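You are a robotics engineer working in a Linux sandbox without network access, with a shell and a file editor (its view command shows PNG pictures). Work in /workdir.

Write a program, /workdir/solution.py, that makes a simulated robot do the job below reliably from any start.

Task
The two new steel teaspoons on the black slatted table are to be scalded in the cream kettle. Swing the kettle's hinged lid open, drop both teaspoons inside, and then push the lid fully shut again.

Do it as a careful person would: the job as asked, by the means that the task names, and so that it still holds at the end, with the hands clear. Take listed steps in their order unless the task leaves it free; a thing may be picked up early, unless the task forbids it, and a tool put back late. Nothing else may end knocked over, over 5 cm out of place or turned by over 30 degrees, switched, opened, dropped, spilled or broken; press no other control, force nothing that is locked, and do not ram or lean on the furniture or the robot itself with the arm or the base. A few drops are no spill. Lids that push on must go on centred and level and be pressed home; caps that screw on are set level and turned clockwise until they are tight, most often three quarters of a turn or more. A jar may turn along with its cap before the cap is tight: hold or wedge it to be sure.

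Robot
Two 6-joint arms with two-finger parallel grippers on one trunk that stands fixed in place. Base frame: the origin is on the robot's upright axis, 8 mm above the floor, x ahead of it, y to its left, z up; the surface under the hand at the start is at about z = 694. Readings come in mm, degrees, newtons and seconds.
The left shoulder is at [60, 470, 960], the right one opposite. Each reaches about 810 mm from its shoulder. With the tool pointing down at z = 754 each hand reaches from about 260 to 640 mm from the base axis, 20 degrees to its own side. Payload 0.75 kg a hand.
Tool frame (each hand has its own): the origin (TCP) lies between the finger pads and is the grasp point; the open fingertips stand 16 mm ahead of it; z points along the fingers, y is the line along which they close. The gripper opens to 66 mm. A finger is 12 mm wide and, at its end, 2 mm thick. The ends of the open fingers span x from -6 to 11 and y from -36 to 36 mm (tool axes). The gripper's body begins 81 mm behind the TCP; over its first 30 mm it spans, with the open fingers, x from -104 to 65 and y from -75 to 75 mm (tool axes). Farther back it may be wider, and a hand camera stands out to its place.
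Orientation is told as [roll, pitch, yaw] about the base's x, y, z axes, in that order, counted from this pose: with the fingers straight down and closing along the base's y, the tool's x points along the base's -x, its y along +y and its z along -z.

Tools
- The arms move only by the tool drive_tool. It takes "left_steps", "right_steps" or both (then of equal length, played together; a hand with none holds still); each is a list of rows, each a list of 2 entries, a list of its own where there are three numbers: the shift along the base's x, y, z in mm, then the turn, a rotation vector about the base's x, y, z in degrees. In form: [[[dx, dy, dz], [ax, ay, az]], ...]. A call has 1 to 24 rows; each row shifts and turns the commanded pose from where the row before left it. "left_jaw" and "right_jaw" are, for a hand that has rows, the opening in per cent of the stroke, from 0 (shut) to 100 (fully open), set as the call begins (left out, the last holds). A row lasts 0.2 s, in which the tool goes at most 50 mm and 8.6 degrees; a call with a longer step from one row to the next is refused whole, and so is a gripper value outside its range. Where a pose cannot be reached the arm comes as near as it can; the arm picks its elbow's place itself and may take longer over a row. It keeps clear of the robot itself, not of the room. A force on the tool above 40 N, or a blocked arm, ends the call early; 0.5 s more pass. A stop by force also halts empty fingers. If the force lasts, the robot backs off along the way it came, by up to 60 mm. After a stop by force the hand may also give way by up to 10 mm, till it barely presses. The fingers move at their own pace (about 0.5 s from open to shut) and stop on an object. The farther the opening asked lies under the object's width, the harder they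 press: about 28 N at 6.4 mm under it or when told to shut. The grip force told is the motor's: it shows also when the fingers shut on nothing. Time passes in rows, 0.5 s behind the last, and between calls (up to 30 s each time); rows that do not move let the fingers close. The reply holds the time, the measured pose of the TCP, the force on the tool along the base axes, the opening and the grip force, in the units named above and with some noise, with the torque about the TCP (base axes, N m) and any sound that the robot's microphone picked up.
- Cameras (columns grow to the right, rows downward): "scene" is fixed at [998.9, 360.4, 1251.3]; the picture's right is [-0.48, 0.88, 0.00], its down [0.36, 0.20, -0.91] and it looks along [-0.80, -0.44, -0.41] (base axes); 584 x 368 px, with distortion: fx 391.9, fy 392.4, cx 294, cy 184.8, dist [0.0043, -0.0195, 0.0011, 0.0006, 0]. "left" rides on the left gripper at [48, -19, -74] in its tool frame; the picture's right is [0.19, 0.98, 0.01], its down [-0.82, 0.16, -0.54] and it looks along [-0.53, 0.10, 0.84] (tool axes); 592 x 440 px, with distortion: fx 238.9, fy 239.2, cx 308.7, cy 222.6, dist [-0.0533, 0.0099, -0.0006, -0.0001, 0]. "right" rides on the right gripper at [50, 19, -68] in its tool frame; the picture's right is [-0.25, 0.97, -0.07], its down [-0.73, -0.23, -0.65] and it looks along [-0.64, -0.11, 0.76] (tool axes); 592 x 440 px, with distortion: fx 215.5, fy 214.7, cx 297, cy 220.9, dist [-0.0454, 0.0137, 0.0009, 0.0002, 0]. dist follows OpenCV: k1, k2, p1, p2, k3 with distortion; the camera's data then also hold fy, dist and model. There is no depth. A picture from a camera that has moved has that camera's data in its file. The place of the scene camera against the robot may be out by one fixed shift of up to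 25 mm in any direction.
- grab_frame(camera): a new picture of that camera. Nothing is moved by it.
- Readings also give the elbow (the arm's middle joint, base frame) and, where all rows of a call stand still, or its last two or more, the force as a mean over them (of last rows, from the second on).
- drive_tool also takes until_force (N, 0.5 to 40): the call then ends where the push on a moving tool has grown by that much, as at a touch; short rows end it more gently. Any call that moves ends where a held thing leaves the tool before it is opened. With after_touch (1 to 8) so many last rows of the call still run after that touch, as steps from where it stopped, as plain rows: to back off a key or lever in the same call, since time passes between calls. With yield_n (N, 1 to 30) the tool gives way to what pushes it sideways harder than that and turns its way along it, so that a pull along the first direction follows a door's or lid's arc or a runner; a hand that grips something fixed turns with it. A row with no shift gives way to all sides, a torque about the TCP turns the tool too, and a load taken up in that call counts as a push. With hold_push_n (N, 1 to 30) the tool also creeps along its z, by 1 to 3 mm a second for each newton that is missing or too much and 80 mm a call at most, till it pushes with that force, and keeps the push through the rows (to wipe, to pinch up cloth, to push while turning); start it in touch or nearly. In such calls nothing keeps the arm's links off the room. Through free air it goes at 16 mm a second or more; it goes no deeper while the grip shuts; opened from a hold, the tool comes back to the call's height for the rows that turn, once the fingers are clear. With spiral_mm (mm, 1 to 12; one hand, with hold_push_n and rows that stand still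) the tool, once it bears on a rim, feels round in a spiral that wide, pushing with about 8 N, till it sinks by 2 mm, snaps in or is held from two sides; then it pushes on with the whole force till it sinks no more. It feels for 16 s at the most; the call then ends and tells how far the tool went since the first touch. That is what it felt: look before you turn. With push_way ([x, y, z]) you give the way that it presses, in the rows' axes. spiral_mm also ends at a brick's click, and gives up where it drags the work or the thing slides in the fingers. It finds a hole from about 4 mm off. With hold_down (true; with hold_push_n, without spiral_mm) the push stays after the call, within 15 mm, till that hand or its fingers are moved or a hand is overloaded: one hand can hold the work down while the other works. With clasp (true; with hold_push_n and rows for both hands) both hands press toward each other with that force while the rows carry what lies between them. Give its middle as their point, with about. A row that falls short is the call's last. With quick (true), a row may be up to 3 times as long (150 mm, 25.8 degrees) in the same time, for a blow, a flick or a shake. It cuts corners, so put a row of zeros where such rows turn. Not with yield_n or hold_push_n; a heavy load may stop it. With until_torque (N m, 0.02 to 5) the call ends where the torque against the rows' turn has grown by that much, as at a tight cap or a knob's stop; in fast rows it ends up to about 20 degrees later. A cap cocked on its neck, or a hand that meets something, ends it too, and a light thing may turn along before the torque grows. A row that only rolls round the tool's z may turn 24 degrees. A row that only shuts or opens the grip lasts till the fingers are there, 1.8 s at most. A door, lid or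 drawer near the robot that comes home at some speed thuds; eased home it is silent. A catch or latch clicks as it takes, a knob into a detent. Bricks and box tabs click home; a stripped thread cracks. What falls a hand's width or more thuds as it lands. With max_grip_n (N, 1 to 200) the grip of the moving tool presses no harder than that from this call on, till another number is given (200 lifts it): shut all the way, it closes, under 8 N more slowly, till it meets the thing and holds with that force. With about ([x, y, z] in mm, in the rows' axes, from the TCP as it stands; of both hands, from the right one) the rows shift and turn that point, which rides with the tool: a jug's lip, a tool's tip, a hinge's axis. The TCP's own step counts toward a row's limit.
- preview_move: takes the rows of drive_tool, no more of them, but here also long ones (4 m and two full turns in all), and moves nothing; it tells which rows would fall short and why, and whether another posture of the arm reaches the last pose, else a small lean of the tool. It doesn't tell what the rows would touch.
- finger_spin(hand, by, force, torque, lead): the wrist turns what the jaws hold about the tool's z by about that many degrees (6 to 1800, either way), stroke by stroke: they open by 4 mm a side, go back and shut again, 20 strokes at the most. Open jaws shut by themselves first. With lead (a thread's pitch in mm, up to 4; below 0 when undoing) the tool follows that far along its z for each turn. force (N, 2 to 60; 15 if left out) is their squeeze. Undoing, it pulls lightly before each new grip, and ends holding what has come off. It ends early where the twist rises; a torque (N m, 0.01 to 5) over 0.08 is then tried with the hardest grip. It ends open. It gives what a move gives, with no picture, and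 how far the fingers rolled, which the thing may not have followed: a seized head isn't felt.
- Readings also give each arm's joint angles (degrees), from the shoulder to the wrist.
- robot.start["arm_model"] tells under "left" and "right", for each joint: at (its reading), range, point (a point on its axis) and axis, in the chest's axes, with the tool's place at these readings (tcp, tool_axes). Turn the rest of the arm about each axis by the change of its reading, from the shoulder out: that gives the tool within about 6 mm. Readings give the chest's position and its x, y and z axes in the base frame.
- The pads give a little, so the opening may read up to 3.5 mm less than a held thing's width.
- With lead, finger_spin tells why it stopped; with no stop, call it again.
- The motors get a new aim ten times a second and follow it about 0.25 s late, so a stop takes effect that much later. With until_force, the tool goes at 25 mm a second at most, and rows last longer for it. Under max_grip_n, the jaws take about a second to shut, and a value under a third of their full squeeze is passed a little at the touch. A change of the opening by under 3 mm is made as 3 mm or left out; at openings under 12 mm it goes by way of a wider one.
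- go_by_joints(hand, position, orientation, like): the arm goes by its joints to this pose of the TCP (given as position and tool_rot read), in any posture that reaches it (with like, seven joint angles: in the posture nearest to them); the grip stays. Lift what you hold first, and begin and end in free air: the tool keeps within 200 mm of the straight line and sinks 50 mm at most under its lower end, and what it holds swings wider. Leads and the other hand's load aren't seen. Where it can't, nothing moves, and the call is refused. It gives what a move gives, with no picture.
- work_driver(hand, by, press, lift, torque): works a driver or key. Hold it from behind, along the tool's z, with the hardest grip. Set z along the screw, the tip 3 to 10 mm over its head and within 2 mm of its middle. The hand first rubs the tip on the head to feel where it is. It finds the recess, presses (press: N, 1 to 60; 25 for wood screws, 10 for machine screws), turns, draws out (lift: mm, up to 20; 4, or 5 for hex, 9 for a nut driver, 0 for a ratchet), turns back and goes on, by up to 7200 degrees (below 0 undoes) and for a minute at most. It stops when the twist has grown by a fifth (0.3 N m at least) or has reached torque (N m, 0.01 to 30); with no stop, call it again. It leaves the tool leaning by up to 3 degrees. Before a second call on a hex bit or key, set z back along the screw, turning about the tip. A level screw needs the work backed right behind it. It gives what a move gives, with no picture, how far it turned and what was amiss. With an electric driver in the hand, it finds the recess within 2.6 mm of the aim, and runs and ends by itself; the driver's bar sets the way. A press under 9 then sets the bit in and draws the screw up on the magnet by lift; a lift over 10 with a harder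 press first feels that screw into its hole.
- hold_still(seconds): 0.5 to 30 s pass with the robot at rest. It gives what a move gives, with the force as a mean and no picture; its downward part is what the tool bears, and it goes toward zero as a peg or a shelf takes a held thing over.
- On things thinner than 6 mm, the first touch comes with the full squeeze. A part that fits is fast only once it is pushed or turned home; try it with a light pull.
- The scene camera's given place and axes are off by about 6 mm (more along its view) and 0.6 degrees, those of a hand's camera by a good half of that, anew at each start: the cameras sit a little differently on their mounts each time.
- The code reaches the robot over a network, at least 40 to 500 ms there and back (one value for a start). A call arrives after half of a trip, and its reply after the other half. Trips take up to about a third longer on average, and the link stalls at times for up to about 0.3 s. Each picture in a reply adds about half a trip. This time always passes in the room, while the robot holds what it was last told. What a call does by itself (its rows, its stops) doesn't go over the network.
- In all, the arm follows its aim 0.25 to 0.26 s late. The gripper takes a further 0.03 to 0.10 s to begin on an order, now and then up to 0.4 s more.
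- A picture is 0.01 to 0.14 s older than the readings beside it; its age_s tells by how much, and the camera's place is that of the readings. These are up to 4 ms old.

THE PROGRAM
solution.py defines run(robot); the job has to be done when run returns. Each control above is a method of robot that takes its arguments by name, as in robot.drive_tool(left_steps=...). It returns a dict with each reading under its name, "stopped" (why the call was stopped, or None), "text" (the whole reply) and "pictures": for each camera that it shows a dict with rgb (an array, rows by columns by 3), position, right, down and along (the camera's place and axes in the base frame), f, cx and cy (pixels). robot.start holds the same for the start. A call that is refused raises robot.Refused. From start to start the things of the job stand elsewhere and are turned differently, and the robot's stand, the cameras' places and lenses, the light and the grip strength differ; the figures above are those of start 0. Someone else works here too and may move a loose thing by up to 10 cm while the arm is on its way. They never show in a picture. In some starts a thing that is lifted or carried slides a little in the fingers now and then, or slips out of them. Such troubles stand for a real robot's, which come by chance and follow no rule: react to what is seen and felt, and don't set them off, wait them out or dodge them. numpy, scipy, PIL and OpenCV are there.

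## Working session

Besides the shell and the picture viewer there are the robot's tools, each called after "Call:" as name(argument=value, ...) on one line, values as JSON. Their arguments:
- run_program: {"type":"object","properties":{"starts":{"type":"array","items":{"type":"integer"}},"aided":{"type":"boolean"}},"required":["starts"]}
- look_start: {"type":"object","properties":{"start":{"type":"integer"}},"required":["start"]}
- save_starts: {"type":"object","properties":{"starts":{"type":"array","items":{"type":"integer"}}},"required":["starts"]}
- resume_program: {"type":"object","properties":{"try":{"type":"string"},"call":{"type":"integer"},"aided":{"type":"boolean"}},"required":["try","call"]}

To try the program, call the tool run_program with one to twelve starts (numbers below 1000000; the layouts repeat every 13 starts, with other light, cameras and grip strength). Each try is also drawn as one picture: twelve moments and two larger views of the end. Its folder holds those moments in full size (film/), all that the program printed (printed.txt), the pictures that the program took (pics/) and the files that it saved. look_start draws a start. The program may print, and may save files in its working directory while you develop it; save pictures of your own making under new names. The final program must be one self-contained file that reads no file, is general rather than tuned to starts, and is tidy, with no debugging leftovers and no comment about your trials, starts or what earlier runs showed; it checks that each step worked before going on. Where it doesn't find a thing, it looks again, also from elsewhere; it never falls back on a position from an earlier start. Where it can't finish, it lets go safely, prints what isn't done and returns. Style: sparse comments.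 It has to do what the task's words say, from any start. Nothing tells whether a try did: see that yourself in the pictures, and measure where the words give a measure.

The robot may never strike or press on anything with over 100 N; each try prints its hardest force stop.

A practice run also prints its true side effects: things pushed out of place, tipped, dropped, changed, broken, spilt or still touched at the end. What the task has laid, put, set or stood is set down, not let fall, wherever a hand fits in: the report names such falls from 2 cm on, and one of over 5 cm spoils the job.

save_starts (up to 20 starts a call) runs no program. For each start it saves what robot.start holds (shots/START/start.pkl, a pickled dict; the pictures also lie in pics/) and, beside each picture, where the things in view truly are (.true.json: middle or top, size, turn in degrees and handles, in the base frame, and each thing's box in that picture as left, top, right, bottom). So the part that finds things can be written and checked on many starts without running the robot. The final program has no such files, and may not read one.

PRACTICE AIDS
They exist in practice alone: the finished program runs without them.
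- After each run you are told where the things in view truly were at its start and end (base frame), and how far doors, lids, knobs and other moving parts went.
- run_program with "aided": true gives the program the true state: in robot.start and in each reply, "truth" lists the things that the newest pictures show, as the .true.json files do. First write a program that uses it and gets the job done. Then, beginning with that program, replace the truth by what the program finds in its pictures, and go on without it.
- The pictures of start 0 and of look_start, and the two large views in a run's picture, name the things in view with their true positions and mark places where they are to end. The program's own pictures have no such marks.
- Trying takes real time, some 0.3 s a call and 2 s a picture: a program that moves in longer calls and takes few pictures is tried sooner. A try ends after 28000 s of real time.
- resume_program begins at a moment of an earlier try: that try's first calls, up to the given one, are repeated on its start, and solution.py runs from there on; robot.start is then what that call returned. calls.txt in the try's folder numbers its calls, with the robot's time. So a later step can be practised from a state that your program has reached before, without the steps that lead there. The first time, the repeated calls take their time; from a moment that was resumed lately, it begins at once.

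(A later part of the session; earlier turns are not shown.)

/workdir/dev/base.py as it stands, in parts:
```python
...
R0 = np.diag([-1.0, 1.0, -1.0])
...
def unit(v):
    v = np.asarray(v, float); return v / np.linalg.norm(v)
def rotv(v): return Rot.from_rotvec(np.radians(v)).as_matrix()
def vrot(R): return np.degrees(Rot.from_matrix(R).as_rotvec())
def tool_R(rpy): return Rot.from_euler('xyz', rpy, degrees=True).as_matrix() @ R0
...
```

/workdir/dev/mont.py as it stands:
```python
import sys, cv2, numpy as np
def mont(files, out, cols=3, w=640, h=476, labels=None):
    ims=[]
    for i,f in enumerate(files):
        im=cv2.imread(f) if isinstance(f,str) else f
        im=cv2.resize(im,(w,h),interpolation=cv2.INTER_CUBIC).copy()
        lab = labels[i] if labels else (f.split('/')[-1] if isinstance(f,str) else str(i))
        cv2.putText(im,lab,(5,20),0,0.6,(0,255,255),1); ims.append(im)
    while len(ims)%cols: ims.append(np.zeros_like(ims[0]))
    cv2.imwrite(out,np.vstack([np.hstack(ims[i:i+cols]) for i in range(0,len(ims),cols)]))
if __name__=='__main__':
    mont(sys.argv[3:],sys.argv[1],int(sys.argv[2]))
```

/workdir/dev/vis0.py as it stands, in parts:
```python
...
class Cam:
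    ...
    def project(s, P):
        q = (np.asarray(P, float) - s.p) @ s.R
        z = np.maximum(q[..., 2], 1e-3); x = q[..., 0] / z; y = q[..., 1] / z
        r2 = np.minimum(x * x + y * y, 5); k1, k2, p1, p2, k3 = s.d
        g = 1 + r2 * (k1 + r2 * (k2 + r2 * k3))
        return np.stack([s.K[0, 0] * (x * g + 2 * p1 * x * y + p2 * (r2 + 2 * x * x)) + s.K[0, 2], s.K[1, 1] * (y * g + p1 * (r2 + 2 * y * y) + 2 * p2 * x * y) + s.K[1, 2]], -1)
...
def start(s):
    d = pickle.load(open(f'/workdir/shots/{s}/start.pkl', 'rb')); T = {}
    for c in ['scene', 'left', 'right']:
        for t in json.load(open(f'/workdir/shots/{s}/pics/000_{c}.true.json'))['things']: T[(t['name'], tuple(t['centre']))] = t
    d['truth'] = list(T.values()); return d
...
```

Call:
run_program(starts=[0])

```text
start 0: the program ran to its end; ended at 116 s after 119 calls; force stops 2, the hardest at 40 N; side effects: none; picture: runs/003_start0/film.png
truly, at the start (base frame, mm): kettle lid middle [456.0, -113.0, 893.0], turned to -0.0 degrees (shut 0.0, open 82.0); teaspoon middle [457.0, 121.0, 701.0], turned 3.0 degrees; kettle middle [441.0, -90.0, 792.0], turned 123.0 degrees; teaspoon middle [329.0, 269.0, 701.0], turned 35.0 degrees; kettle switch middle [509.0, -17.0, 716.0], turned to -0.0 degrees (shut 0.0, open 14.0)
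truly, at the end (base frame, mm): kettle lid middle [456.0, -113.0, 893.0], turned to -0.0 degrees (shut 0.0, open 82.0); teaspoon middle [457.0, 121.0, 701.0], turned 3.0 degrees; kettle middle [441.0, -90.0, 792.0], turned 123.0 degrees; teaspoon middle [329.0, 269.0, 701.0], turned 35.0 degrees; paper cup middle [473.0, -597.0, 750.0], turned -87.0 degrees; burnt milk pan middle [674.0, -377.0, 743.0], turned -118.0 degrees; kettle switch middle [509.0, -17.0, 716.0], turned to -0.0 degrees (shut 0.0, open 14.0)
truly, parts that move: kettle lid turns from 0 (shut) to 82 (open) degrees: -0 at the start, -0 to -0 on the way, -0 at the end; kettle switch turns from 0 (shut) to 14 (open) degrees: -0 at the start, -0 to -0 on the way, -0 at the end
 0.01] w 33.0 0.0 q [24.8, 31.5, 0.0, 120.9, 1.1, 28.0, 23.0] stop stopped in row 18 (right hand): the force on the tool changed by as much as was asked; the commanded pose now lies on the row's line, as far along as the tool got []
time_s: 106.9
left_position: [272.3, 100.8, 1071.7]
left_tool_rot: [0.5, 0.3, 0.0]
left_wrist_force: [-0.7, 2.3, -2.2]
left_wrist_torque: [-0.28, -0.21, -0.02]
left_gripper_width: 66.0
left_finger_force: 0.1
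left_joint angles: [60.1, 13.9, 0.0, 69.4, 0.0, 97.3, 60.1]
left_elbow: [125.0, 356.9, 1236.9]
right_position: [372.2, -323.6, 718.9]
right_tool_rot: [0.3, 0.6, 0.8]
right_wrist_force: [-2.3, -0.3, -4.4]
right_wrist_torque: [0.12, -0.29, 0.01]
right_gripper_width: 33.0
right_finger_force: 0.0
right_joint angles: [24.8, 31.5, 0.0, 120.9, 1.1, 28.0, 23.0]
right_elbow: [247.9, -383.0, 1184.8]
right joints allow a turn about the tool's z of: [150.0, -200.0]
chest position: [-0.1, -0.0, 959.9]
chest axes: [[1.0, 0.0, 0.0], [0.0, 1.0, 0.0], [0.0, 0.0, 1.0]]
stops so far: 2, the hardest at 40 N
stopped in row 18 (right hand): the force on the tool changed by as much as was asked; the commanded pose now lies on the row's line, as far along as the tool got
zero t 107.8 p [ 372.2 -323.6  718.9] dp [-7.8 -3.6 36.9] dr [0.3 0.6 0.8] F [-2.2, -0.6, -4.7] T [0.08, -0.29, 0.03] w 33.0 0.0 q [24.8, 31.5, 0.0, 120.9, 1.1, 28.1, 23.0] stop None []
 t 109.0 p [ 370.8 -322.6  810.6] dp [-9.2 -2.6 28.6] dr [-0.   1.4  0.6] F [-2.6, -1.6, -8.3] T [0.13, -0.19, -0.03] w 33.0 0.1 q [25.0, 16.8, 0.0, 120.2, 0.9, 44.2, 23.7] stop None []
 t 110.1 p [ 370.5 -322.6  812.1] dp [-9.5 -2.6 30.1] dr [-0.2  1.3  0.6] F [-0.1, -1.5, -8.5] T [0.01, -0.04, -0.01] w 66.0 0.1 q [25.2, 16.6, 0.0, 120.2, 0.5, 44.5, 24.2] stop None []
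 t 111.4 p [ 370.3 -322.1  812.1] dp [-9.7 -2.1 30.1] dr [-0.1  1.4  0.4] F [-2.1, 0.2, -8.9] T [0.02, -0.12, 0.0] w 46.1 0.1 q [25.2, 16.6, 0.0, 120.2, 0.7, 44.5, 24.2] stop None []
 t 112.8 p [ 370.1 -322.   812.3] dp [-9.9 -2.  30.3] dr [-0.1  1.4  0.3] F [-1.1, -1.2, -8.8] T [-0.01, -0.11, 0.05] w 26.0 0.1 q [25.2, 16.6, 0.0, 120.2, 0.8, 44.5, 24.2] stop None []
 t 113.9 p [ 370.  -321.8  812.3] dp [-10.   -1.8  30.3] dr [-0.   1.4  0.9] F [-2.1, -0.3, -8.9] T [0.01, -0.11, 0.03] w 12.9 0.0 q [25.2, 16.6, 0.0, 120.2, 0.9, 44.5, 23.5] stop None []
 t 115.2 p [ 370.2 -322.1  812.4] dp [-9.8 -2.1 30.4] dr [-0.1  1.4  0.4] F [-0.9, -1.3, -8.6] T [-0.02, -0.06, 0.05] w 0.0 22.1 q [25.2, 16.6, 0.0, 120.2, 0.7, 44.5, 24.2] stop None []
```

```bash
cd /workdir; d=$(ls -d runs/* | tail -1); echo $d; grep -v -e '^left' -e '^chest' $d/printed.txt | sed -e 's/ T \[[^]]*\]//' -e 's/stop None \[\]//' -e 's/ w [0-9.]* [0-9.]*//' -e 's/  */ /g' -e 's/,//g' -e 's/ t [0-9.]*//'
```

```text
runs/003_start0
 p [ 330.1 -319.5 998.4] dp [ 0.1 0.5 -1.6] dr [-0. 0.8 0.1] F [10.9 7.1 3.2] q [28.9 -7.6 0.0 110.5 0.4 77.9 28.7] 
 p [ 374.5 -321.7 803.4] dp [-5.5 -1.7 3.4] dr [0.2 0.4 0.1] F [-9.4 -3.7 4.2] q [25.0 17.9 0.0 120.4 0.6 42.0 24.4] 
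zero p [ 375.1 -321.9 801.8] dp [-4.9 -1.9 1.8] dr [0.2 0.4 0.1] F [-10.5 -4.4 4.0] q [24.9 18.2 0.0 120.3 0.6 41.8 24.3] 
zero p [ 375.1 -321.9 801.8] dp [-4.9 -1.9 1.8] dr [0.2 0.4 0.1] F [-10.9 -4.1 3.8] q [24.9 18.2 0.0 120.3 0.6 41.8 24.3] 
ax2 +3 p [ 374.3 -322.5 802. ] dp [-5.7 -2.5 -1. ] dr [0.1 0.6 0.1] F [-9.0 -3.6 -0.7] q [24.9 18.2 0.0 120.3 0.6 42.0 24.3] 
ax2 +3 p [ 373.4 -323.4 801.9] dp [-6.6 -3.4 -4.1] dr [-0. 1. 0.1] F [-4.4 -0.8 -4.4] q [24.8 18.2 0.0 120.3 0.6 42.4 24.2] 
ax2 +3 p [ 371.7 -324.7 802.3] dp [-8.3 -4.7 -6.7] dr [-0.3 1.5 0.1] F [-2.0 -1.4 -8.2] q [24.8 18.2 0.0 120.2 0.6 43.1 24.2] 
ax2 +3 p [ 371.2 -324.4 804.9] dp [-8.8 -4.4 -7.1] dr [-0.4 1.7 0.1] F [-1.9 -0.7 -8.7] q [24.8 17.8 0.0 120.1 0.6 43.8 24.2] 
ax2 +3 p [ 371.4 -324.7 807.6] dp [-8.6 -4.7 -7.4] dr [-0.3 1.6 0.1] F [-3.0 -1.1 -10.0] q [24.8 17.4 0.0 120.1 0.6 44.2 24.2] 
ax2 +3 p [ 371.5 -324.5 810.7] dp [-8.5 -4.5 -7.3] dr [-0.3 1.6 0.1] F [-2.5 -0.9 -9.5] q [24.8 17.0 0.0 119.9 0.6 44.7 24.2] 
ax2 -3 p [ 371.9 -324.3 810.7] dp [-8.1 -4.3 -4.3] dr [-0.3 1.5 0.1] F [-2.5 -1.2 -5.3] q [24.8 17.0 0.0 119.9 0.6 44.6 24.2] 
ax2 -3 p [ 373.5 -323.5 810.6] dp [-6.5 -3.5 -1.4] dr [-0.1 1.1 0.1] F [3.3 1.8 -3.3] q [24.8 17.0 0.0 119.9 0.6 44.1 24.2] 
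ax2 -3 p [ 375.3 -322.8 810.7] dp [-4.7 -2.8 1.7] dr [0.2 0.6 0.1] F [3.9 1.5 -0.1] q [24.8 17.0 0.0 119.9 0.6 43.5 24.2] 
ax2 -3 p [ 376.4 -322.1 810.7] dp [-3.6 -2.1 4.7] dr [0.4 0.1 0.1] F [-1.8 -1.2 4.2] q [24.8 17.0 0.0 119.9 0.6 43.1 24.2] 
ax2 -3 p [ 377.8 -321.3 809.3] dp [-2.2 -1.3 6.3] dr [ 0.5 -0.2 0.1] F [0.7 0.3 4.3] q [24.8 17.2 0.0 119.9 0.6 42.5 24.2] 
ax2 -3 p [ 378.5 -321.4 806.7] dp [-1.5 -1.4 6.7] dr [ 0.6 -0.3 0.1] F [3.8 2.6 5.5] q [24.8 17.6 0.0 120.0 0.6 41.9 24.2] 
ax2 -3 p [ 378.4 -321.4 803.6] dp [-1.6 -1.4 6.6] dr [ 0.5 -0.3 0.1] F [1.0 1.5 5.4] q [24.8 18.1 0.0 120.1 0.6 41.5 24.2] 
ax2 -3 p [ 379. -321. 800.3] dp [-1. -1. 6.3] dr [ 0.6 -0.3 0.1] F [1.8 1.0 5.1] q [24.8 18.6 0.0 120.1 0.6 40.9 24.2] 
ax2 -3 p [ 379.3 -320.9 797.7] dp [-0.7 -0.9 6.7] dr [ 0.6 -0.4 0.1] F [4.0 2.1 5.5] q [24.8 19.0 0.0 120.1 0.6 40.3 24.2] 
ax2 +3 p [ 378.1 -321.5 797.5] dp [-1.9 -1.5 3.5] dr [ 0.5 -0.2 0.1] F [4.6 2.2 0.3] q [24.8 19.0 0.0 120.2 0.6 40.5 24.2] 
ax2 +3 p [ 376.8 -322. 797.4] dp [-3.2 -2. 0.4] dr [0.3 0.2 0.1] F [0.5 0.6 -1.5] q [24.8 19.0 0.0 120.2 0.6 40.9 24.2] 
ax2 +3 p [ 374.8 -322.9 797.6] dp [-5.2 -2.9 -2.4] dr [-0. 0.8 0.1] F [1.5 0.6 -6.0] q [24.8 19.0 0.0 120.2 0.6 41.6 24.2] 
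ax0 +3 p [ 375.2 -323.4 798. ] dp [-7.8 -3.4 -2. ] dr [-0. 1. 0.1] F [-7.6 -2.0 -4.4] q [24.7 19.0 0.0 120.0 0.6 41.9 24.1] 
ax0 +3 p [ 378.4 -322.5 799.9] dp [-7.6 -2.5 -0.1] dr [0.1 0.7 0.1] F [-8.6 -3.2 -2.9] q [24.6 19.0 0.0 119.5 0.6 42.1 24.0] 
ax0 +3 p [ 382.6 -322.6 802.1] dp [-6.4 -2.6 2.1] dr [0.3 0.3 0.1] F [-10.8 -4.2 -0.6] q [24.3 19.0 0.0 118.9 0.6 42.3 23.7] 
ax0 +3 p [ 385.7 -322.1 803.6] dp [-6.3 -2.1 3.6] dr [0.4 0.1 0.1] F [-11.5 -4.5 1.3] q [24.2 19.1 0.0 118.3 0.6 42.6 23.6] 
ax0 +3 p [ 389.6 -322.2 802.9] dp [-5.4 -2.2 2.9] dr [0.4 0.1 0.1] F [-12.6 -4.4 1.3] q [23.9 19.6 0.0 117.5 0.6 42.8 23.3] 
ax0 +3 p [ 392.6 -321.4 803.4] dp [-5.4 -1.4 3.4] dr [0.4 0.1 0.1] F [-11.7 -4.6 2.3] q [23.8 20.0 0.0 116.8 0.6 43.2 23.2] 
ax0 -3 p [ 392.6 -321.4 803.4] dp [-2.4 -1.4 3.4] dr [0.4 0.1 0.1] F [-0.9 0.2 2.2] q [23.8 20.0 0.0 116.8 0.6 43.2 23.2] 
ax0 -3 p [ 390.6 -321.9 801.8] dp [-1.4 -1.9 1.8] dr [0.3 0.3 0.1] F [7.6 1.7 1.0] q [23.9 20.0 0.0 117.1 0.6 43.1 23.4] 
ax0 -3 p [ 385.9 -322.8 799.3] dp [-3.1 -2.8 -0.7] dr [0.1 0.7 0.1] F [10.9 2.9 -2.0] q [24.1 20.0 0.0 117.9 0.6 42.8 23.5] 
ax0 -3 p [ 381.8 -323.5 797.1] dp [-4.2 -3.5 -2.9] dr [-0.1 1.2 0.1] F [12.7 4.6 -6.0] q [24.2 20.0 0.0 118.5 0.6 42.6 23.7] 
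ax0 -3 p [ 379.3 -323.1 796.8] dp [-3.7 -3.1 -3.2] dr [-0.1 1.2 0.1] F [13.0 4.8 -6.0] q [24.5 19.8 0.0 118.9 0.6 42.5 23.9] 
ax0 -3 p [ 376.3 -323.4 795.8] dp [-3.7 -3.4 -4.2] dr [-0.1 1.2 0.1] F [13.0 5.1 -5.2] q [24.7 19.6 0.0 119.6 0.6 42.0 24.1] 
ax0 -3 p [ 373.3 -323.5 795.7] dp [-3.7 -3.5 -4.3] dr [-0.1 1.2 0.1] F [12.8 5.3 -6.3] q [24.8 19.3 0.0 120.2 0.6 41.7 24.3] 
ax0 -3 p [ 370.7 -323.4 796.8] dp [-3.3 -3.4 -3.2] dr [-0.1 1.2 0.1] F [12.9 4.7 -6.4] q [25.0 18.8 0.0 120.8 0.6 41.6 24.4] 
ax0 -3 p [ 366.9 -323.1 796. ] dp [-4.1 -3.1 -4. ] dr [-0.1 1.2 0.1] F [12.4 5.7 -5.5] q [25.4 18.4 0.0 121.6 0.6 41.1 24.8] 
ax0 +3 p [ 366.7 -323.2 796. ] dp [-7.3 -3.2 -4. ] dr [-0.1 1.2 0.1] F [-2.1 -0.1 -7.5] q [25.4 18.4 0.0 121.7 0.6 41.1 24.8] 
ax0 +3 p [ 368.9 -322.6 797.7] dp [-8.1 -2.6 -2.3] dr [-0.1 1.1 0.1] F [-6.0 -1.2 -4.9] q [25.3 18.4 0.0 121.2 0.6 41.4 24.7] 
ax0 +3 p [ 372. -323. 799.4] dp [-8. -3. -0.6] dr [-0. 0.8 0.1] F [-7.5 -2.6 -3.1] q [25.0 18.4 0.0 120.7 0.6 41.6 24.4] 
ax1 +3 p [ 374.4 -320.9 800.7] dp [-5.6 -3.9 0.7] dr [0.2 0.5 0.1] F [-9.0 -4.6 -1.0] q [25.2 18.4 0.0 120.3 0.6 41.7 24.6] 
ax1 +3 p [ 374.8 -318.3 801.7] dp [-5.2 -4.3 1.7] dr [ 0.2 0.5 -0. ] F [-9.1 -5.0 0.3] q [25.5 18.4 0.0 120.0 0.6 41.9 24.9] 
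ax1 +3 p [ 375.1 -315.5 802.6] dp [-4.9 -4.5 2.6] dr [0.3 0.3 0.1] F [-9.8 -6.1 0.7] q [25.9 18.4 0.0 119.7 0.6 42.1 25.4] 
ax1 +3 p [ 375.6 -312.3 804. ] dp [-4.4 -4.3 4. ] dr [0.4 0.2 0.1] F [-10.3 -6.4 1.3] q [26.3 18.4 0.0 119.4 0.6 42.2 25.8] 
ax1 +3 p [ 375.6 -309.3 804.2] dp [-4.4 -4.3 4.2] dr [ 0.4 0.1 -0. ] F [-10.9 -7.4 2.1] q [26.7 18.5 0.0 119.1 0.6 42.3 26.2] 
ax1 +3 p [ 375.2 -306. 803.5] dp [-4.8 -4. 3.5] dr [ 0.4 0.1 -0. ] F [-10.6 -7.3 2.2] q [27.2 18.8 0.0 118.9 0.6 42.3 26.7] 
ax1 -3 p [ 376.2 -306.4 803.8] dp [-3.8 -1.4 3.8] dr [0.4 0.1 0.1] F [-7.5 -1.6 1.5] q [27.1 18.8 0.0 118.7 0.6 42.4 26.6] 
ax1 -3 p [ 377. -308. 803.8] dp [-3. 0. 3.8] dr [0.4 0.1 0.1] F [3.5 2.5 0.6] q [26.8 18.8 0.0 118.7 0.6 42.4 26.3] 
ax1 -3 p [ 377.5 -311. 803.5] dp [-2.5 0. 3.5] dr [0.4 0.2 0.1] F [6.3 3.9 1.9] q [26.3 18.8 0.0 118.8 0.6 42.4 25.8] 
ax1 -3 p [ 376.8 -315.1 801.7] dp [-3.2 -1.1 1.7] dr [0.3 0.4 0.1] F [6.6 3.4 0.8] q [25.8 18.8 0.0 119.3 0.6 42.1 25.2] 
ax1 -3 p [ 376.1 -317.9 800.4] dp [-3.9 -0.9 0.4] dr [0.2 0.5 0.1] F [7.5 5.4 -0.1] q [25.5 18.8 0.0 119.7 0.6 41.9 24.9] 
ax1 -3 p [ 375.1 -321.6 799. ] dp [-4.9 -1.6 -1. ] dr [0.1 0.7 0.1] F [9.1 5.6 -1.8] q [25.0 18.8 0.0 120.0 0.6 41.7 24.4] 
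ax1 -3 p [ 376.9 -325. 798.9] dp [-3.1 -2. -1.1] dr [0.1 0.6 0.2] F [9.3 5.5 -1.9] q [24.4 18.8 0.0 120.1 0.6 41.7 23.7] 
ax1 -3 p [ 376.1 -327.8 798.1] dp [-3.9 -1.8 -1.9] dr [-0. 0.9 0.1] F [10.4 4.8 -3.4] q [24.0 18.8 0.0 120.4 0.6 41.7 23.4] 
ax1 -3 p [ 375.6 -330. 797.5] dp [-4.4 -1. -2.5] dr [-0. 1. 0.1] F [11.5 5.0 -4.1] q [23.7 18.8 0.0 120.5 0.6 41.6 23.0] 
ax1 +3 p [ 375.6 -330. 797.4] dp [-4.4 -4. -2.6] dr [-0. 1. 0.1] F [3.8 1.2 -4.8] q [23.7 18.8 0.0 120.5 0.6 41.6 23.0] 
ax1 +3 p [ 374.8 -327.9 797.3] dp [-5.2 -4.9 -2.7] dr [-0. 1. 0.1] F [1.2 -0.1 -5.6] q [24.0 18.8 0.0 120.5 0.6 41.6 23.4] 
ax1 +3 p [ 373.7 -325.9 797.5] dp [-6.3 -5.9 -2.5] dr [-0. 1. 0.1] F [-4.1 -3.1 -5.0] q [24.4 18.8 0.0 120.5 0.6 41.6 23.8] 
 p [ 378.1 -323.3 740.3] dp [-1.9 -3.3 5.3] dr [ 0.4 0.1 -0. ] F [-3.0 -3.6 5.1] q [24.5 28.2 0.0 120.5 0.8 31.3 23.8] 
down 732.5 p [ 378. -323.3 736.8] dp [-2. -3.3 4.3] dr [ 0.4 0.1 -0. ] F [-3.5 -2.4 6.0] q [24.5 28.7 0.0 120.5 0.8 30.7 23.8] 
down 730.0 p [ 377.9 -323.3 734.8] dp [-2.1 -3.3 4.8] dr [0.4 0. 0. ] F [-3.3 -2.1 5.6] q [24.5 29.1 0.0 120.5 0.8 30.3 23.8] 
down 727.5 p [ 377.5 -323.4 732.9] dp [-2.5 -3.4 5.4] dr [ 0.4 0.1 -0. ] F [-4.5 -2.8 5.9] q [24.6 29.4 0.0 120.5 0.8 30.0 23.8] 
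down 725.0 p [ 378.3 -323.1 731.4] dp [-1.7 -3.1 6.4] dr [ 0.5 -0.1 0. ] F [-0.5 -0.7 5.3] q [24.6 29.6 0.0 120.5 0.8 29.6 23.8] 
down 722.5 p [ 377.3 -323.4 728.2] dp [-2.7 -3.4 5.7] dr [ 0.4 0.1 -0. ] F [-2.3 -3.8 6.0] q [24.6 30.1 0.0 120.5 0.8 29.3 23.8] 
down 720.0 p [ 376.9 -323.5 726.1] dp [-3.1 -3.5 6.1] dr [ 0.4 0.1 -0. ] F [-4.6 -3.0 5.6] q [24.6 30.5 0.0 120.5 0.8 29.0 23.8] 
down 717.5 p [ 376.8 -323.7 723.1] dp [-3.2 -3.7 5.6] dr [0.4 0. 0. ] F [-2.4 -2.5 6.4] q [24.6 31.0 0.0 120.5 0.9 28.4 23.8] 
down 715.0 p [ 376.5 -323.6 720.1] dp [-3.5 -3.6 5.1] dr [ 0.4 0.1 -0. ] F [-3.1 -2.2 5.2] q [24.6 31.5 0.0 120.5 0.9 27.9 23.8] 
down 712.5 p [ 376.2 -324. 718.2] dp [-3.8 -4. 5.7] dr [ 0.4 0.1 -0. ] F [-4.9 -3.0 6.4] q [24.6 31.8 0.0 120.5 0.9 27.6 23.7] 
down 710.0 p [ 375.5 -322.9 715. ] dp [-4.5 -2.9 5. ] dr [0.4 0.1 0.1] F [-4.1 -2.5 5.0] q [24.8 32.3 0.0 120.5 0.9 27.1 23.8] 
down 707.5 p [ 374.4 -323.3 712.3] dp [-5.6 -3.3 4.8] dr [0.3 0.2 0.1] F [-7.9 -3.7 6.6] q [24.8 32.8 0.0 120.5 0.9 26.8 23.8] 
down 705.0 p [ 374.1 -323.6 710.4] dp [-5.9 -3.6 5.4] dr [0.3 0.3 0.1] F [-8.3 -5.0 8.0] q [24.8 33.1 0.0 120.5 0.9 26.5 23.8] 
down 702.5 p [ 374.2 -323.4 710.3] dp [-5.8 -3.4 7.8] dr [0.3 0.2 0.2] F [-9.7 -5.9 17.3] q [24.8 33.1 0.0 120.5 0.9 26.5 23.7] 
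down 700.0 p [ 374.3 -323.3 710.2] dp [-5.7 -3.3 10.2] dr [0.3 0.2 0.2] F [-13.8 -7.9 23.5] q [24.8 33.1 0.0 120.5 0.9 26.4 23.7] 
down 697.5 p [ 374.4 -323.2 710.1] dp [-5.6 -3.2 12.6] dr [0.4 0.2 0.2] F [-17.6 -9.4 32.3] q [24.8 33.1 0.0 120.5 1.0 26.4 23.6] 
down 695.0 p [ 374.3 -323.4 710.3] dp [-5.7 -3.4 15.3] dr [0.4 0.2 0.3] F [0.5 -0.1 6.2] q [24.8 33.1 0.0 120.5 1.0 26.5 23.5] stop stopped in row 3 (right hand): the force on the tool passed its limit at 40 N (the readings are from after the stop); the commanded pose is now the measured one []
down 692.5 p [ 374.3 -323.5 710.3] dp [-5.7 -3.5 17.8] dr [0.4 0.2 0.4] F [-5.0 -3.1 9.4] q [24.8 33.1 0.0 120.5 1.0 26.5 23.5] 
down 690.0 p [ 374.3 -323.4 710.3] dp [-5.7 -3.4 20.3] dr [0.4 0.2 0.5] F [-8.3 -3.7 15.5] q [24.8 33.1 0.0 120.5 1.0 26.4 23.3] 
down 687.5 p [ 374.4 -323.3 710.2] dp [-5.6 -3.3 22.7] dr [0.4 0.2 0.5] F [-10.2 -6.4 21.6] q [24.8 33.1 0.0 120.5 1.0 26.4 23.3] 
down 685.0 p [ 374.5 -323.2 710.1] dp [-5.5 -3.2 25.1] dr [0.5 0.1 0.6] F [-15.1 -6.3 31.2] q [24.7 33.1 0.0 120.5 1.1 26.3 23.1] 
down 682.5 p [ 374.4 -323.4 710.3] dp [-5.6 -3.4 27.8] dr [0.4 0.2 0.8] F [-0.3 -1.3 5.9] q [24.7 33.1 0.0 120.5 1.1 26.4 22.9] stop stopped in row 3 (right hand): the force on the tool passed its limit at 40 N (the readings are from after the stop); the commanded pose is now the measured one []
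down 680.0 p [ 374.4 -323.4 710.3] dp [-5.6 -3.4 30.3] dr [0.4 0.2 0.8] F [0.9 -1.6 8.0] q [24.7 33.1 0.0 120.5 1.1 26.4 22.9] 
time_s: 82.8
right_position: [374.4 -323.4 710.3]
right_tool_rot: [0.4 0.2 0.8]
right_wrist_force: [0.9 -1.6 8.0]
right_mean force: [0.79 -1.4 8.25]
right_wrist_torque: [-0.01 0.36 0.12]
right_gripper_width: 32.5
right_finger_force: 0.0
right_joint angles: [24.7 33.1 0.0 120.5 1.1 26.4 22.9]
right_elbow: [253.9 -381.0 1179.1]
right joints allow a turn about the tool's z of: [150.0 -200.0]
stops so far: 2 the hardest at 40 N
up 683.0 p [ 374.4 -323.4 710.3] dp [-5.6 -3.4 27.3] dr [0.4 0.2 0.8] F [1.7 -0.1 4.4] q [24.7 33.1 0.0 120.5 1.1 26.4 22.9] 
up 686.0 p [ 374.3 -323.5 710.4] dp [-5.7 -3.5 24.4] dr [0.4 0.2 0.7] F [0.5 -0.7 -1.9] q [24.7 33.1 0.0 120.5 1.1 26.5 23.0] 
up 689.0 p [ 372.6 -324. 710.5] dp [-7.4 -4. 21.5] dr [0.2 0.7 0.6] F [6.2 2.6 -8.9] q [24.7 33.1 0.0 120.5 1.1 27.0 23.0] 
up 692.0 p [ 372.8 -323.8 713.6] dp [-7.2 -3.8 21.6] dr [0.2 0.8 0.7] F [9.1 3.7 -11.9] q [24.8 32.6 0.0 120.5 1.1 27.6 23.1] 
up 695.0 p [ 373.1 -323.6 716.2] dp [-6.9 -3.6 21.2] dr [0.2 0.8 0.7] F [8.2 3.5 -10.8] q [24.8 32.2 0.0 120.5 1.1 28.0 23.1] 
up 698.0 p [ 373.5 -323.2 719.9] dp [-6.5 -3.2 21.9] dr [0.3 0.6 0.7] F [9.3 4.6 -10.6] q [24.8 31.5 0.0 120.6 1.1 28.5 23.1] 
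up 701.0 p [ 373.4 -323.2 722.3] dp [-6.6 -3.2 21.3] dr [0.3 0.7 0.7] F [9.6 4.5 -11.7] q [24.8 31.1 0.0 120.7 1.1 28.9 23.1] 
up 704.0 p [ 373.4 -323.4 724.6] dp [-6.6 -3.4 20.6] dr [0.2 0.7 0.7] F [9.7 3.9 -11.7] q [24.8 30.7 0.0 120.7 1.1 29.2 23.1] 
up 707.0 p [ 373.5 -323. 728.3] dp [-6.5 -3. 21.3] dr [0.3 0.7 0.7] F [9.0 5.5 -11.1] q [24.8 30.0 0.0 120.8 1.1 29.7 23.1] 
up 710.0 p [ 373.6 -322.9 730.8] dp [-6.4 -2.9 20.8] dr [0.3 0.7 0.7] F [9.4 4.7 -10.4] q [24.8 29.6 0.0 120.8 1.1 30.1 23.1] 
up 713.0 p [ 373.9 -323. 734.6] dp [-6.1 -3. 21.6] dr [0.3 0.7 0.7] F [10.7 5.4 -11.0] q [24.8 29.0 0.0 120.8 1.1 30.8 23.1] 
up 716.0 p [ 373.1 -323.3 736.9] dp [-6.9 -3.3 20.9] dr [0.2 0.9 0.7] F [6.0 3.9 -9.2] q [24.8 28.6 0.0 120.8 1.1 31.4 23.1] 
up 719.0 p [ 373.2 -323.2 739.3] dp [-6.8 -3.2 20.3] dr [0.2 1. 0.7] F [5.4 3.7 -9.4] q [24.8 28.2 0.0 120.8 1.1 31.9 23.1] 
up 722.0 p [ 373.4 -323. 742.2] dp [-6.6 -3. 20.2] dr [0.2 1. 0.7] F [4.9 2.6 -9.4] q [24.8 27.8 0.0 120.8 1.1 32.3 23.1] 
 p [ 373.3 -323.2 771.6] dp [-6.7 -3.2 19.6] dr [0.2 1.1 0.8] F [3.1 2.4 -7.4] q [24.8 22.9 0.0 120.8 1.0 37.2 23.2] 
 p [ 378.7 -320.6 770.5] dp [-1.3 -0.6 33.5] dr [ 0.9 -0.6 0.8] F [4.1 1.7 5.0] q [24.8 23.1 0.0 120.9 1.0 35.3 23.1] 
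 p [ 372.2 -323.6 718.9] dp [-7.8 -3.6 36.9] dr [0.3 0.6 0.8] F [-2.3 -0.3 -4.4] q [24.8 31.5 0.0 120.9 1.1 28.0 23.0] stop stopped in row 18 (right hand): the force on the tool changed by as much as was asked; the commanded pose now lies on the row's line as far along as the tool got []
time_s: 106.9
right_position: [372.2 -323.6 718.9]
right_tool_rot: [0.3 0.6 0.8]
right_wrist_force: [-2.3 -0.3 -4.4]
right_wrist_torque: [0.12 -0.29 0.01]
right_gripper_width: 33.0
right_finger_force: 0.0
right_joint angles: [24.8 31.5 0.0 120.9 1.1 28.0 23.0]
right_elbow: [247.9 -383.0 1184.8]
right joints allow a turn about the tool's z of: [150.0 -200.0]
stops so far: 2 the hardest at 40 N
stopped in row 18 (right hand): the force on the tool changed by as much as was asked; the commanded pose now lies on the row's line as far along as the tool got
zero p [ 372.2 -323.6 718.9] dp [-7.8 -3.6 36.9] dr [0.3 0.6 0.8] F [-2.2 -0.6 -4.7] q [24.8 31.5 0.0 120.9 1.1 28.1 23.0] 
 p [ 370.8 -322.6 810.6] dp [-9.2 -2.6 28.6] dr [-0. 1.4 0.6] F [-2.6 -1.6 -8.3] q [25.0 16.8 0.0 120.2 0.9 44.2 23.7] 
 p [ 370.5 -322.6 812.1] dp [-9.5 -2.6 30.1] dr [-0.2 1.3 0.6] F [-0.1 -1.5 -8.5] q [25.2 16.6 0.0 120.2 0.5 44.5 24.2] 
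 p [ 370.3 -322.1 812.1] dp [-9.7 -2.1 30.1] dr [-0.1 1.4 0.4] F [-2.1 0.2 -8.9] q [25.2 16.6 0.0 120.2 0.7 44.5 24.2] 
 p [ 370.1 -322. 812.3] dp [-9.9 -2. 30.3] dr [-0.1 1.4 0.3] F [-1.1 -1.2 -8.8] q [25.2 16.6 0.0 120.2 0.8 44.5 24.2] 
 p [ 370. -321.8 812.3] dp [-10. -1.8 30.3] dr [-0. 1.4 0.9] F [-2.1 -0.3 -8.9] q [25.2 16.6 0.0 120.2 0.9 44.5 23.5] 
 p [ 370.2 -322.1 812.4] dp [-9.8 -2.1 30.4] dr [-0.1 1.4 0.4] F [-0.9 -1.3 -8.6] q [25.2 16.6 0.0 120.2 0.7 44.5 24.2] 
```

```bash
cd /workdir/dev; cat > t2.py <<'E'
from vis0 import *
import re
from scipy.optimize import least_squares
np.set_printoptions(suppress=True,linewidth=200,precision=2)
d=start(0)
def fk(h,q):
    m=d['arm_model'][h]; p=np.array(m['tcp']); R=np.array(m['tool_axes']).T
    for j in (6,5,4,3,1,0):
        A=rotv(unit(m['axis'][j])*(q[j]-m['at'][j])); p=A@(p-m['point'][j])+m['point'][j]; R=A@R
    return p+d['chest position'],R
for h in ('left','right'):
    m=d['arm_model'][h]; P=np.array(m['point']+[m['tcp']]); A=np.array(m['axis']+m['tool_axes'])
    for j in (0,1,3,4,5,6):
        Q=rotv(unit(A[j])*-m['at'][j]); P[j+1:]=(P[j+1:]-P[j])@Q.T+P[j]; A[j+1:]=A[j+1:]@Q.T
    print(P,A,sep='\n')
n=0
for l in open('../runs/003_start0/printed.txt'):
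    if 'stop stopped' in l: break
    g=[np.array(re.split('[ ,]+',x.strip()),float) for x in re.findall(r'\[([^\]]+)\]',l)]
    p,dp,dr,F,T,q=g
    pc=p-dp
    def f(v):
        a,R=fk('right',np.insert(v,2,0)); return np.r_[a-pc,vrot(R@R0.T)]
    qc=least_squares(f,np.delete(q,2)).x
    n+=1
    if n%2==0: print(l[:8],fk('right',q)[0]-p,qc-np.delete(q,2))
ims=[]
for f,(x,y,w) in [('029',(190,90,200)),('026',(190,90,200)),('015',(160,10,240)),('012',(150,10,260))]:
    im=cv2.imread(f'../runs/002_start0/pics/{f}_right.png')[y:y+w*(3 if f>'02' else 5)//5,x:x+w]; im=(255*(im/255.)**.6).astype(np.uint8)
    ims.append(cv2.resize(im,(800,480 if f>'02' else 800),interpolation=cv2.INTER_CUBIC))
cv2.imwrite('m1.png',np.vstack([np.hstack(ims[:2]),np.hstack(ims[2:])]))
E
python3 t2.py
```

```text
[[ 60.   470.   -48.  ]
 [ 60.   470.     0.  ]
 [ 60.   470.     0.  ]
 [119.54 470.04 299.98]
 [119.49 469.95 499.95]
 [119.52 469.99 599.97]
 [119.54 470.03 704.68]
 [119.46 469.95 799.69]]
[[ 0.  0. -1.]
 [-0.  1.  0.]
 [ 0.  0.  0.]
 [-0.  1. -0.]
 [ 0.  0. -1.]
 [-0.  1.  0.]
 [-0.  0. -1.]
 [ 1. -0.  0.]
 [ 0.  1.  0.]
 [-0. -0.  1.]]
[[  60.   -470.    -48.1 ]
 [  60.   -470.     -0.  ]
 [  60.   -470.     -0.  ]
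 [ 119.55 -470.06  300.04]
 [ 119.58 -469.97  500.02]
 [ 119.59 -469.99  600.01]
 [ 119.59 -469.96  704.72]
 [ 119.51 -469.94  799.73]]
[[ 0.  0.  1.]
 [-0.  1.  0.]
 [ 0.  0.  0.]
 [-0.  1.  0.]
 [-0.  0.  1.]
 [-0.  1.  0.]
 [ 0.  0.  1.]
 [ 1.  0.  0.]
 [-0.  1. -0.]
 [-0.  0.  1.]]
 t 3.5 p [-0.31 -0.15  0.01] [ 0.09  1.18 -1.1  -0.58 -0.34  0.63]
zero t 5 [-0.1  -0.25  0.13] [ 0.19  0.88 -1.   -0.58 -0.14  0.73]
ax2 +3 t [-0.04 -0.16  0.05] [ 0.29  0.   -1.17 -0.58  0.3   0.83]
ax2 +3 t [ 0.04 -0.09  0.25] [ 0.29 -0.46 -1.16 -0.58 -0.04  0.83]
ax2 +3 t [0.15 0.22 0.03] [ 0.29 -0.5  -1.17 -0.58  0.12  0.83]
ax2 -3 t [0.05 0.08 0.08] [ 0.29  0.34 -0.96 -0.58 -0.34  0.83]
ax2 -3 t [ 0.33  0.12 -0.05] [ 0.29  1.2  -0.77 -0.58 -0.4   0.83]
ax2 -3 t [-0.07  0.17 -0.06] [ 0.29  1.48 -0.7  -0.58 -0.24  0.83]
ax2 -3 t [-0.54 -0.25 -0.12] [ 0.29  1.37 -0.65 -0.58 -0.28  0.83]
ax2 +3 t [-0.07  0.04 -0.11] [ 0.29  0.97 -0.75 -0.58  0.12  0.83]
ax2 +3 t [-0.26 -0.14 -0.19] [ 0.29  0.08 -0.9  -0.58  0.06  0.83]
ax0 +3 t [-0.21 -0.18 -0.09] [ 0.09  0.79 -1.47 -0.58  0.11  0.63]
ax0 +3 t [-0.27  0.   -0.21] [ 0.09  1.41 -1.55 -0.58  0.18  0.63]
ax0 +3 t [-0.27 -0.36 -0.33] [ 0.11  1.24 -1.35 -0.58  0.16  0.65]
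ax0 -3 t [-0.21 -0.03  0.2 ] [ 0.39  0.51 -0.35 -0.58 -0.32  0.83]
ax0 -3 t [-0.   -0.23  0.01] [ 0.49 -0.21 -0.47 -0.58 -0.39  0.93]
ax0 -3 t [-0.27  0.39  0.01] [ 0.39 -0.52 -0.3  -0.58 -0.34  0.93]
ax0 -3 t [-0.22 -0.19 -0.19] [ 0.51 -0.43 -0.24 -0.58 -0.49  1.05]
ax0 +3 t [-0.72  0.11 -0.02] [ 0.11 -0.03 -1.14 -0.58  0.01  0.65]
ax0 +3 t [ 0.18  0.2  -0.05] [ 0.09  0.68 -1.4  -0.58  0.06  0.63]
ax1 +3 t [-0.17  0.01  0.05] [ 0.47  1.02 -1.3  -0.58  0.02  1.01]
ax1 +3 t [-0.09 -0.1  -0.15] [ 0.53  1.37 -1.32 -0.58 -0.01  0.97]
ax1 +3 t [-0.21 -0.44 -0.36] [ 0.48  1.33 -1.47 -0.58  0.18  0.91]
ax1 -3 t [ 0.12 -0.13  0.04] [ 0.03  0.97 -0.62 -0.58 -0.21  0.47]
ax1 -3 t [ 0.07 -0.07  0.03] [ 0.17  0.62 -0.6  -0.58 -0.18  0.71]
ax1 -3 t [0.47 0.38 0.31] [ 0.09  0.28 -0.7  -0.58 -0.04  0.63]
ax1 -3 t [-0.7  -0.16 -0.15] [ 0.21 -0.05 -0.52 -0.58 -0.29  0.75]
ax1 +3 t [0.17 0.23 0.21] [ 0.51 -0.05 -0.62 -0.58 -0.19  1.15]
ax1 +3 t [ 0.34 -0.03  0.11] [ 0.69  0.28 -1.2  -0.58  0.06  1.23]
down 732 [ 0.07 -0.09  0.29] [ 0.59  1.15 -0.93 -0.77 -0.08  1.22]
down 727 [ 0.05  0.41 -0.08] [ 0.49  1.3  -1.03 -0.77 -0.14  1.22]
down 722 [-0.07  0.24  0.35] [ 0.49  1.46 -1.14 -0.77 -0.18  1.22]
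down 717 [-0.11  0.43 -0.03] [ 0.49  1.43 -1.28 -0.87 -0.01  1.22]
down 712 [0.01 0.46 0.  ] [ 0.49  1.5  -1.42 -0.87  0.07  1.32]
down 707 [-0.04  0.21 -0.17] [ 0.29  1.37 -1.59 -0.87  0.16  1.22]
down 702 [-0.06  0.19  0.01] [ 0.29  1.95 -1.77 -0.87 -0.24  1.32]
down 697 [-0.01  0.27  0.21] [ 0.29  2.83 -1.97 -0.96 -0.83  1.42]
```

View /workdir/dev/m1.png

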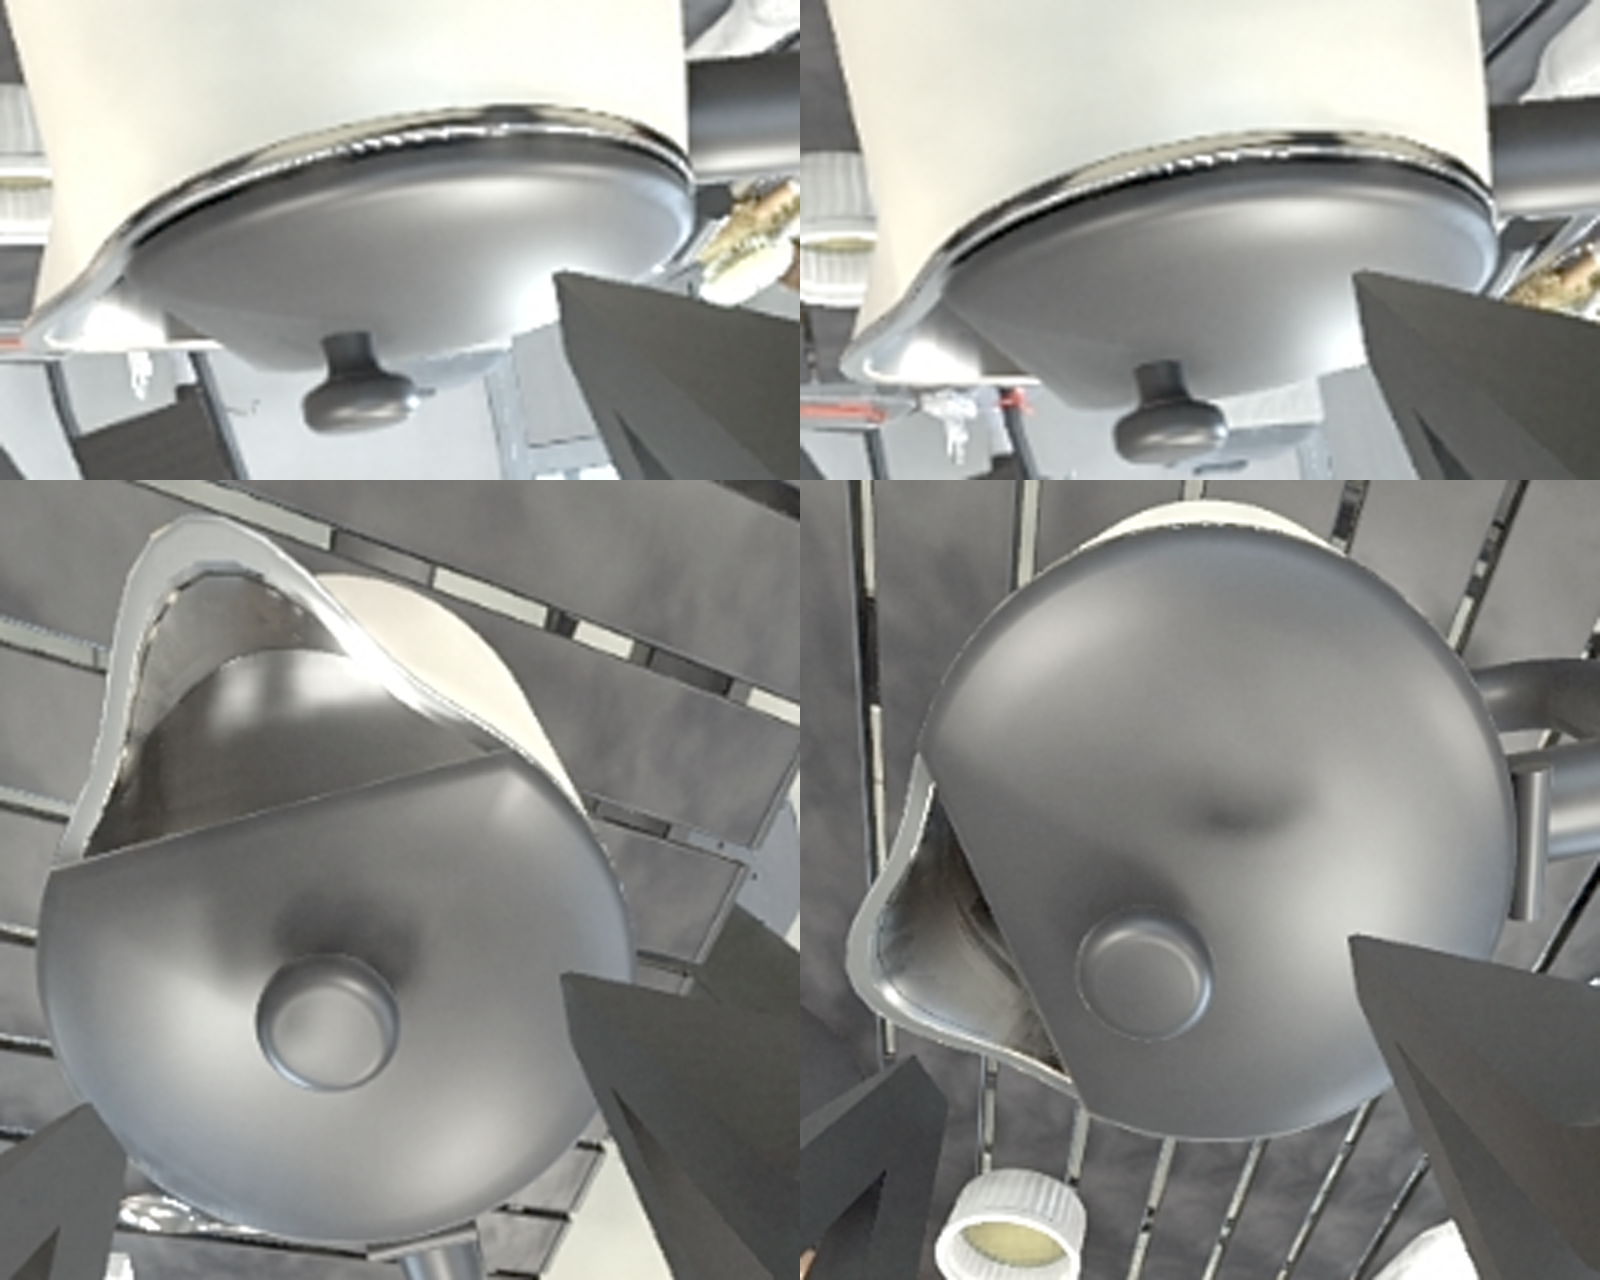

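```bash
cd /workdir/dev; cat > t3.py <<'E'
from vis0 import *
from mont import mont
ims=[]
def draw(pic,p,R,w):
    c=Cam(pic); im=(255*(c.rgb/255.)**.5).astype(np.uint8)[:,:,::-1]
    im=cv2.resize(im,None,fx=2.5,fy=2.5,interpolation=cv2.INTER_CUBIC)
    for sy in (-1,1):
        for x,z in ((-6,16),(6,16),(0,0),(0,-40)):
            u=(c.project(p+R@[x,sy*w/2,z])+.5)*2.5; cv2.circle(im,(int(u[0]),int(u[1])),2,(0,0,255),-1)
    return im[300:1100,300:1200]
for s,h in [(2,'left'),(8,'right'),(11,'left'),(13,'right')]:
    d=start(s); ims.append(draw(d['pictures'][h],np.array(d[h+'_position']),tool_R(d[h+'_tool_rot']),66))
mont(ims,'m1.png',2,900,800)
E
python3 t3.py
```

```text
(no output)
```

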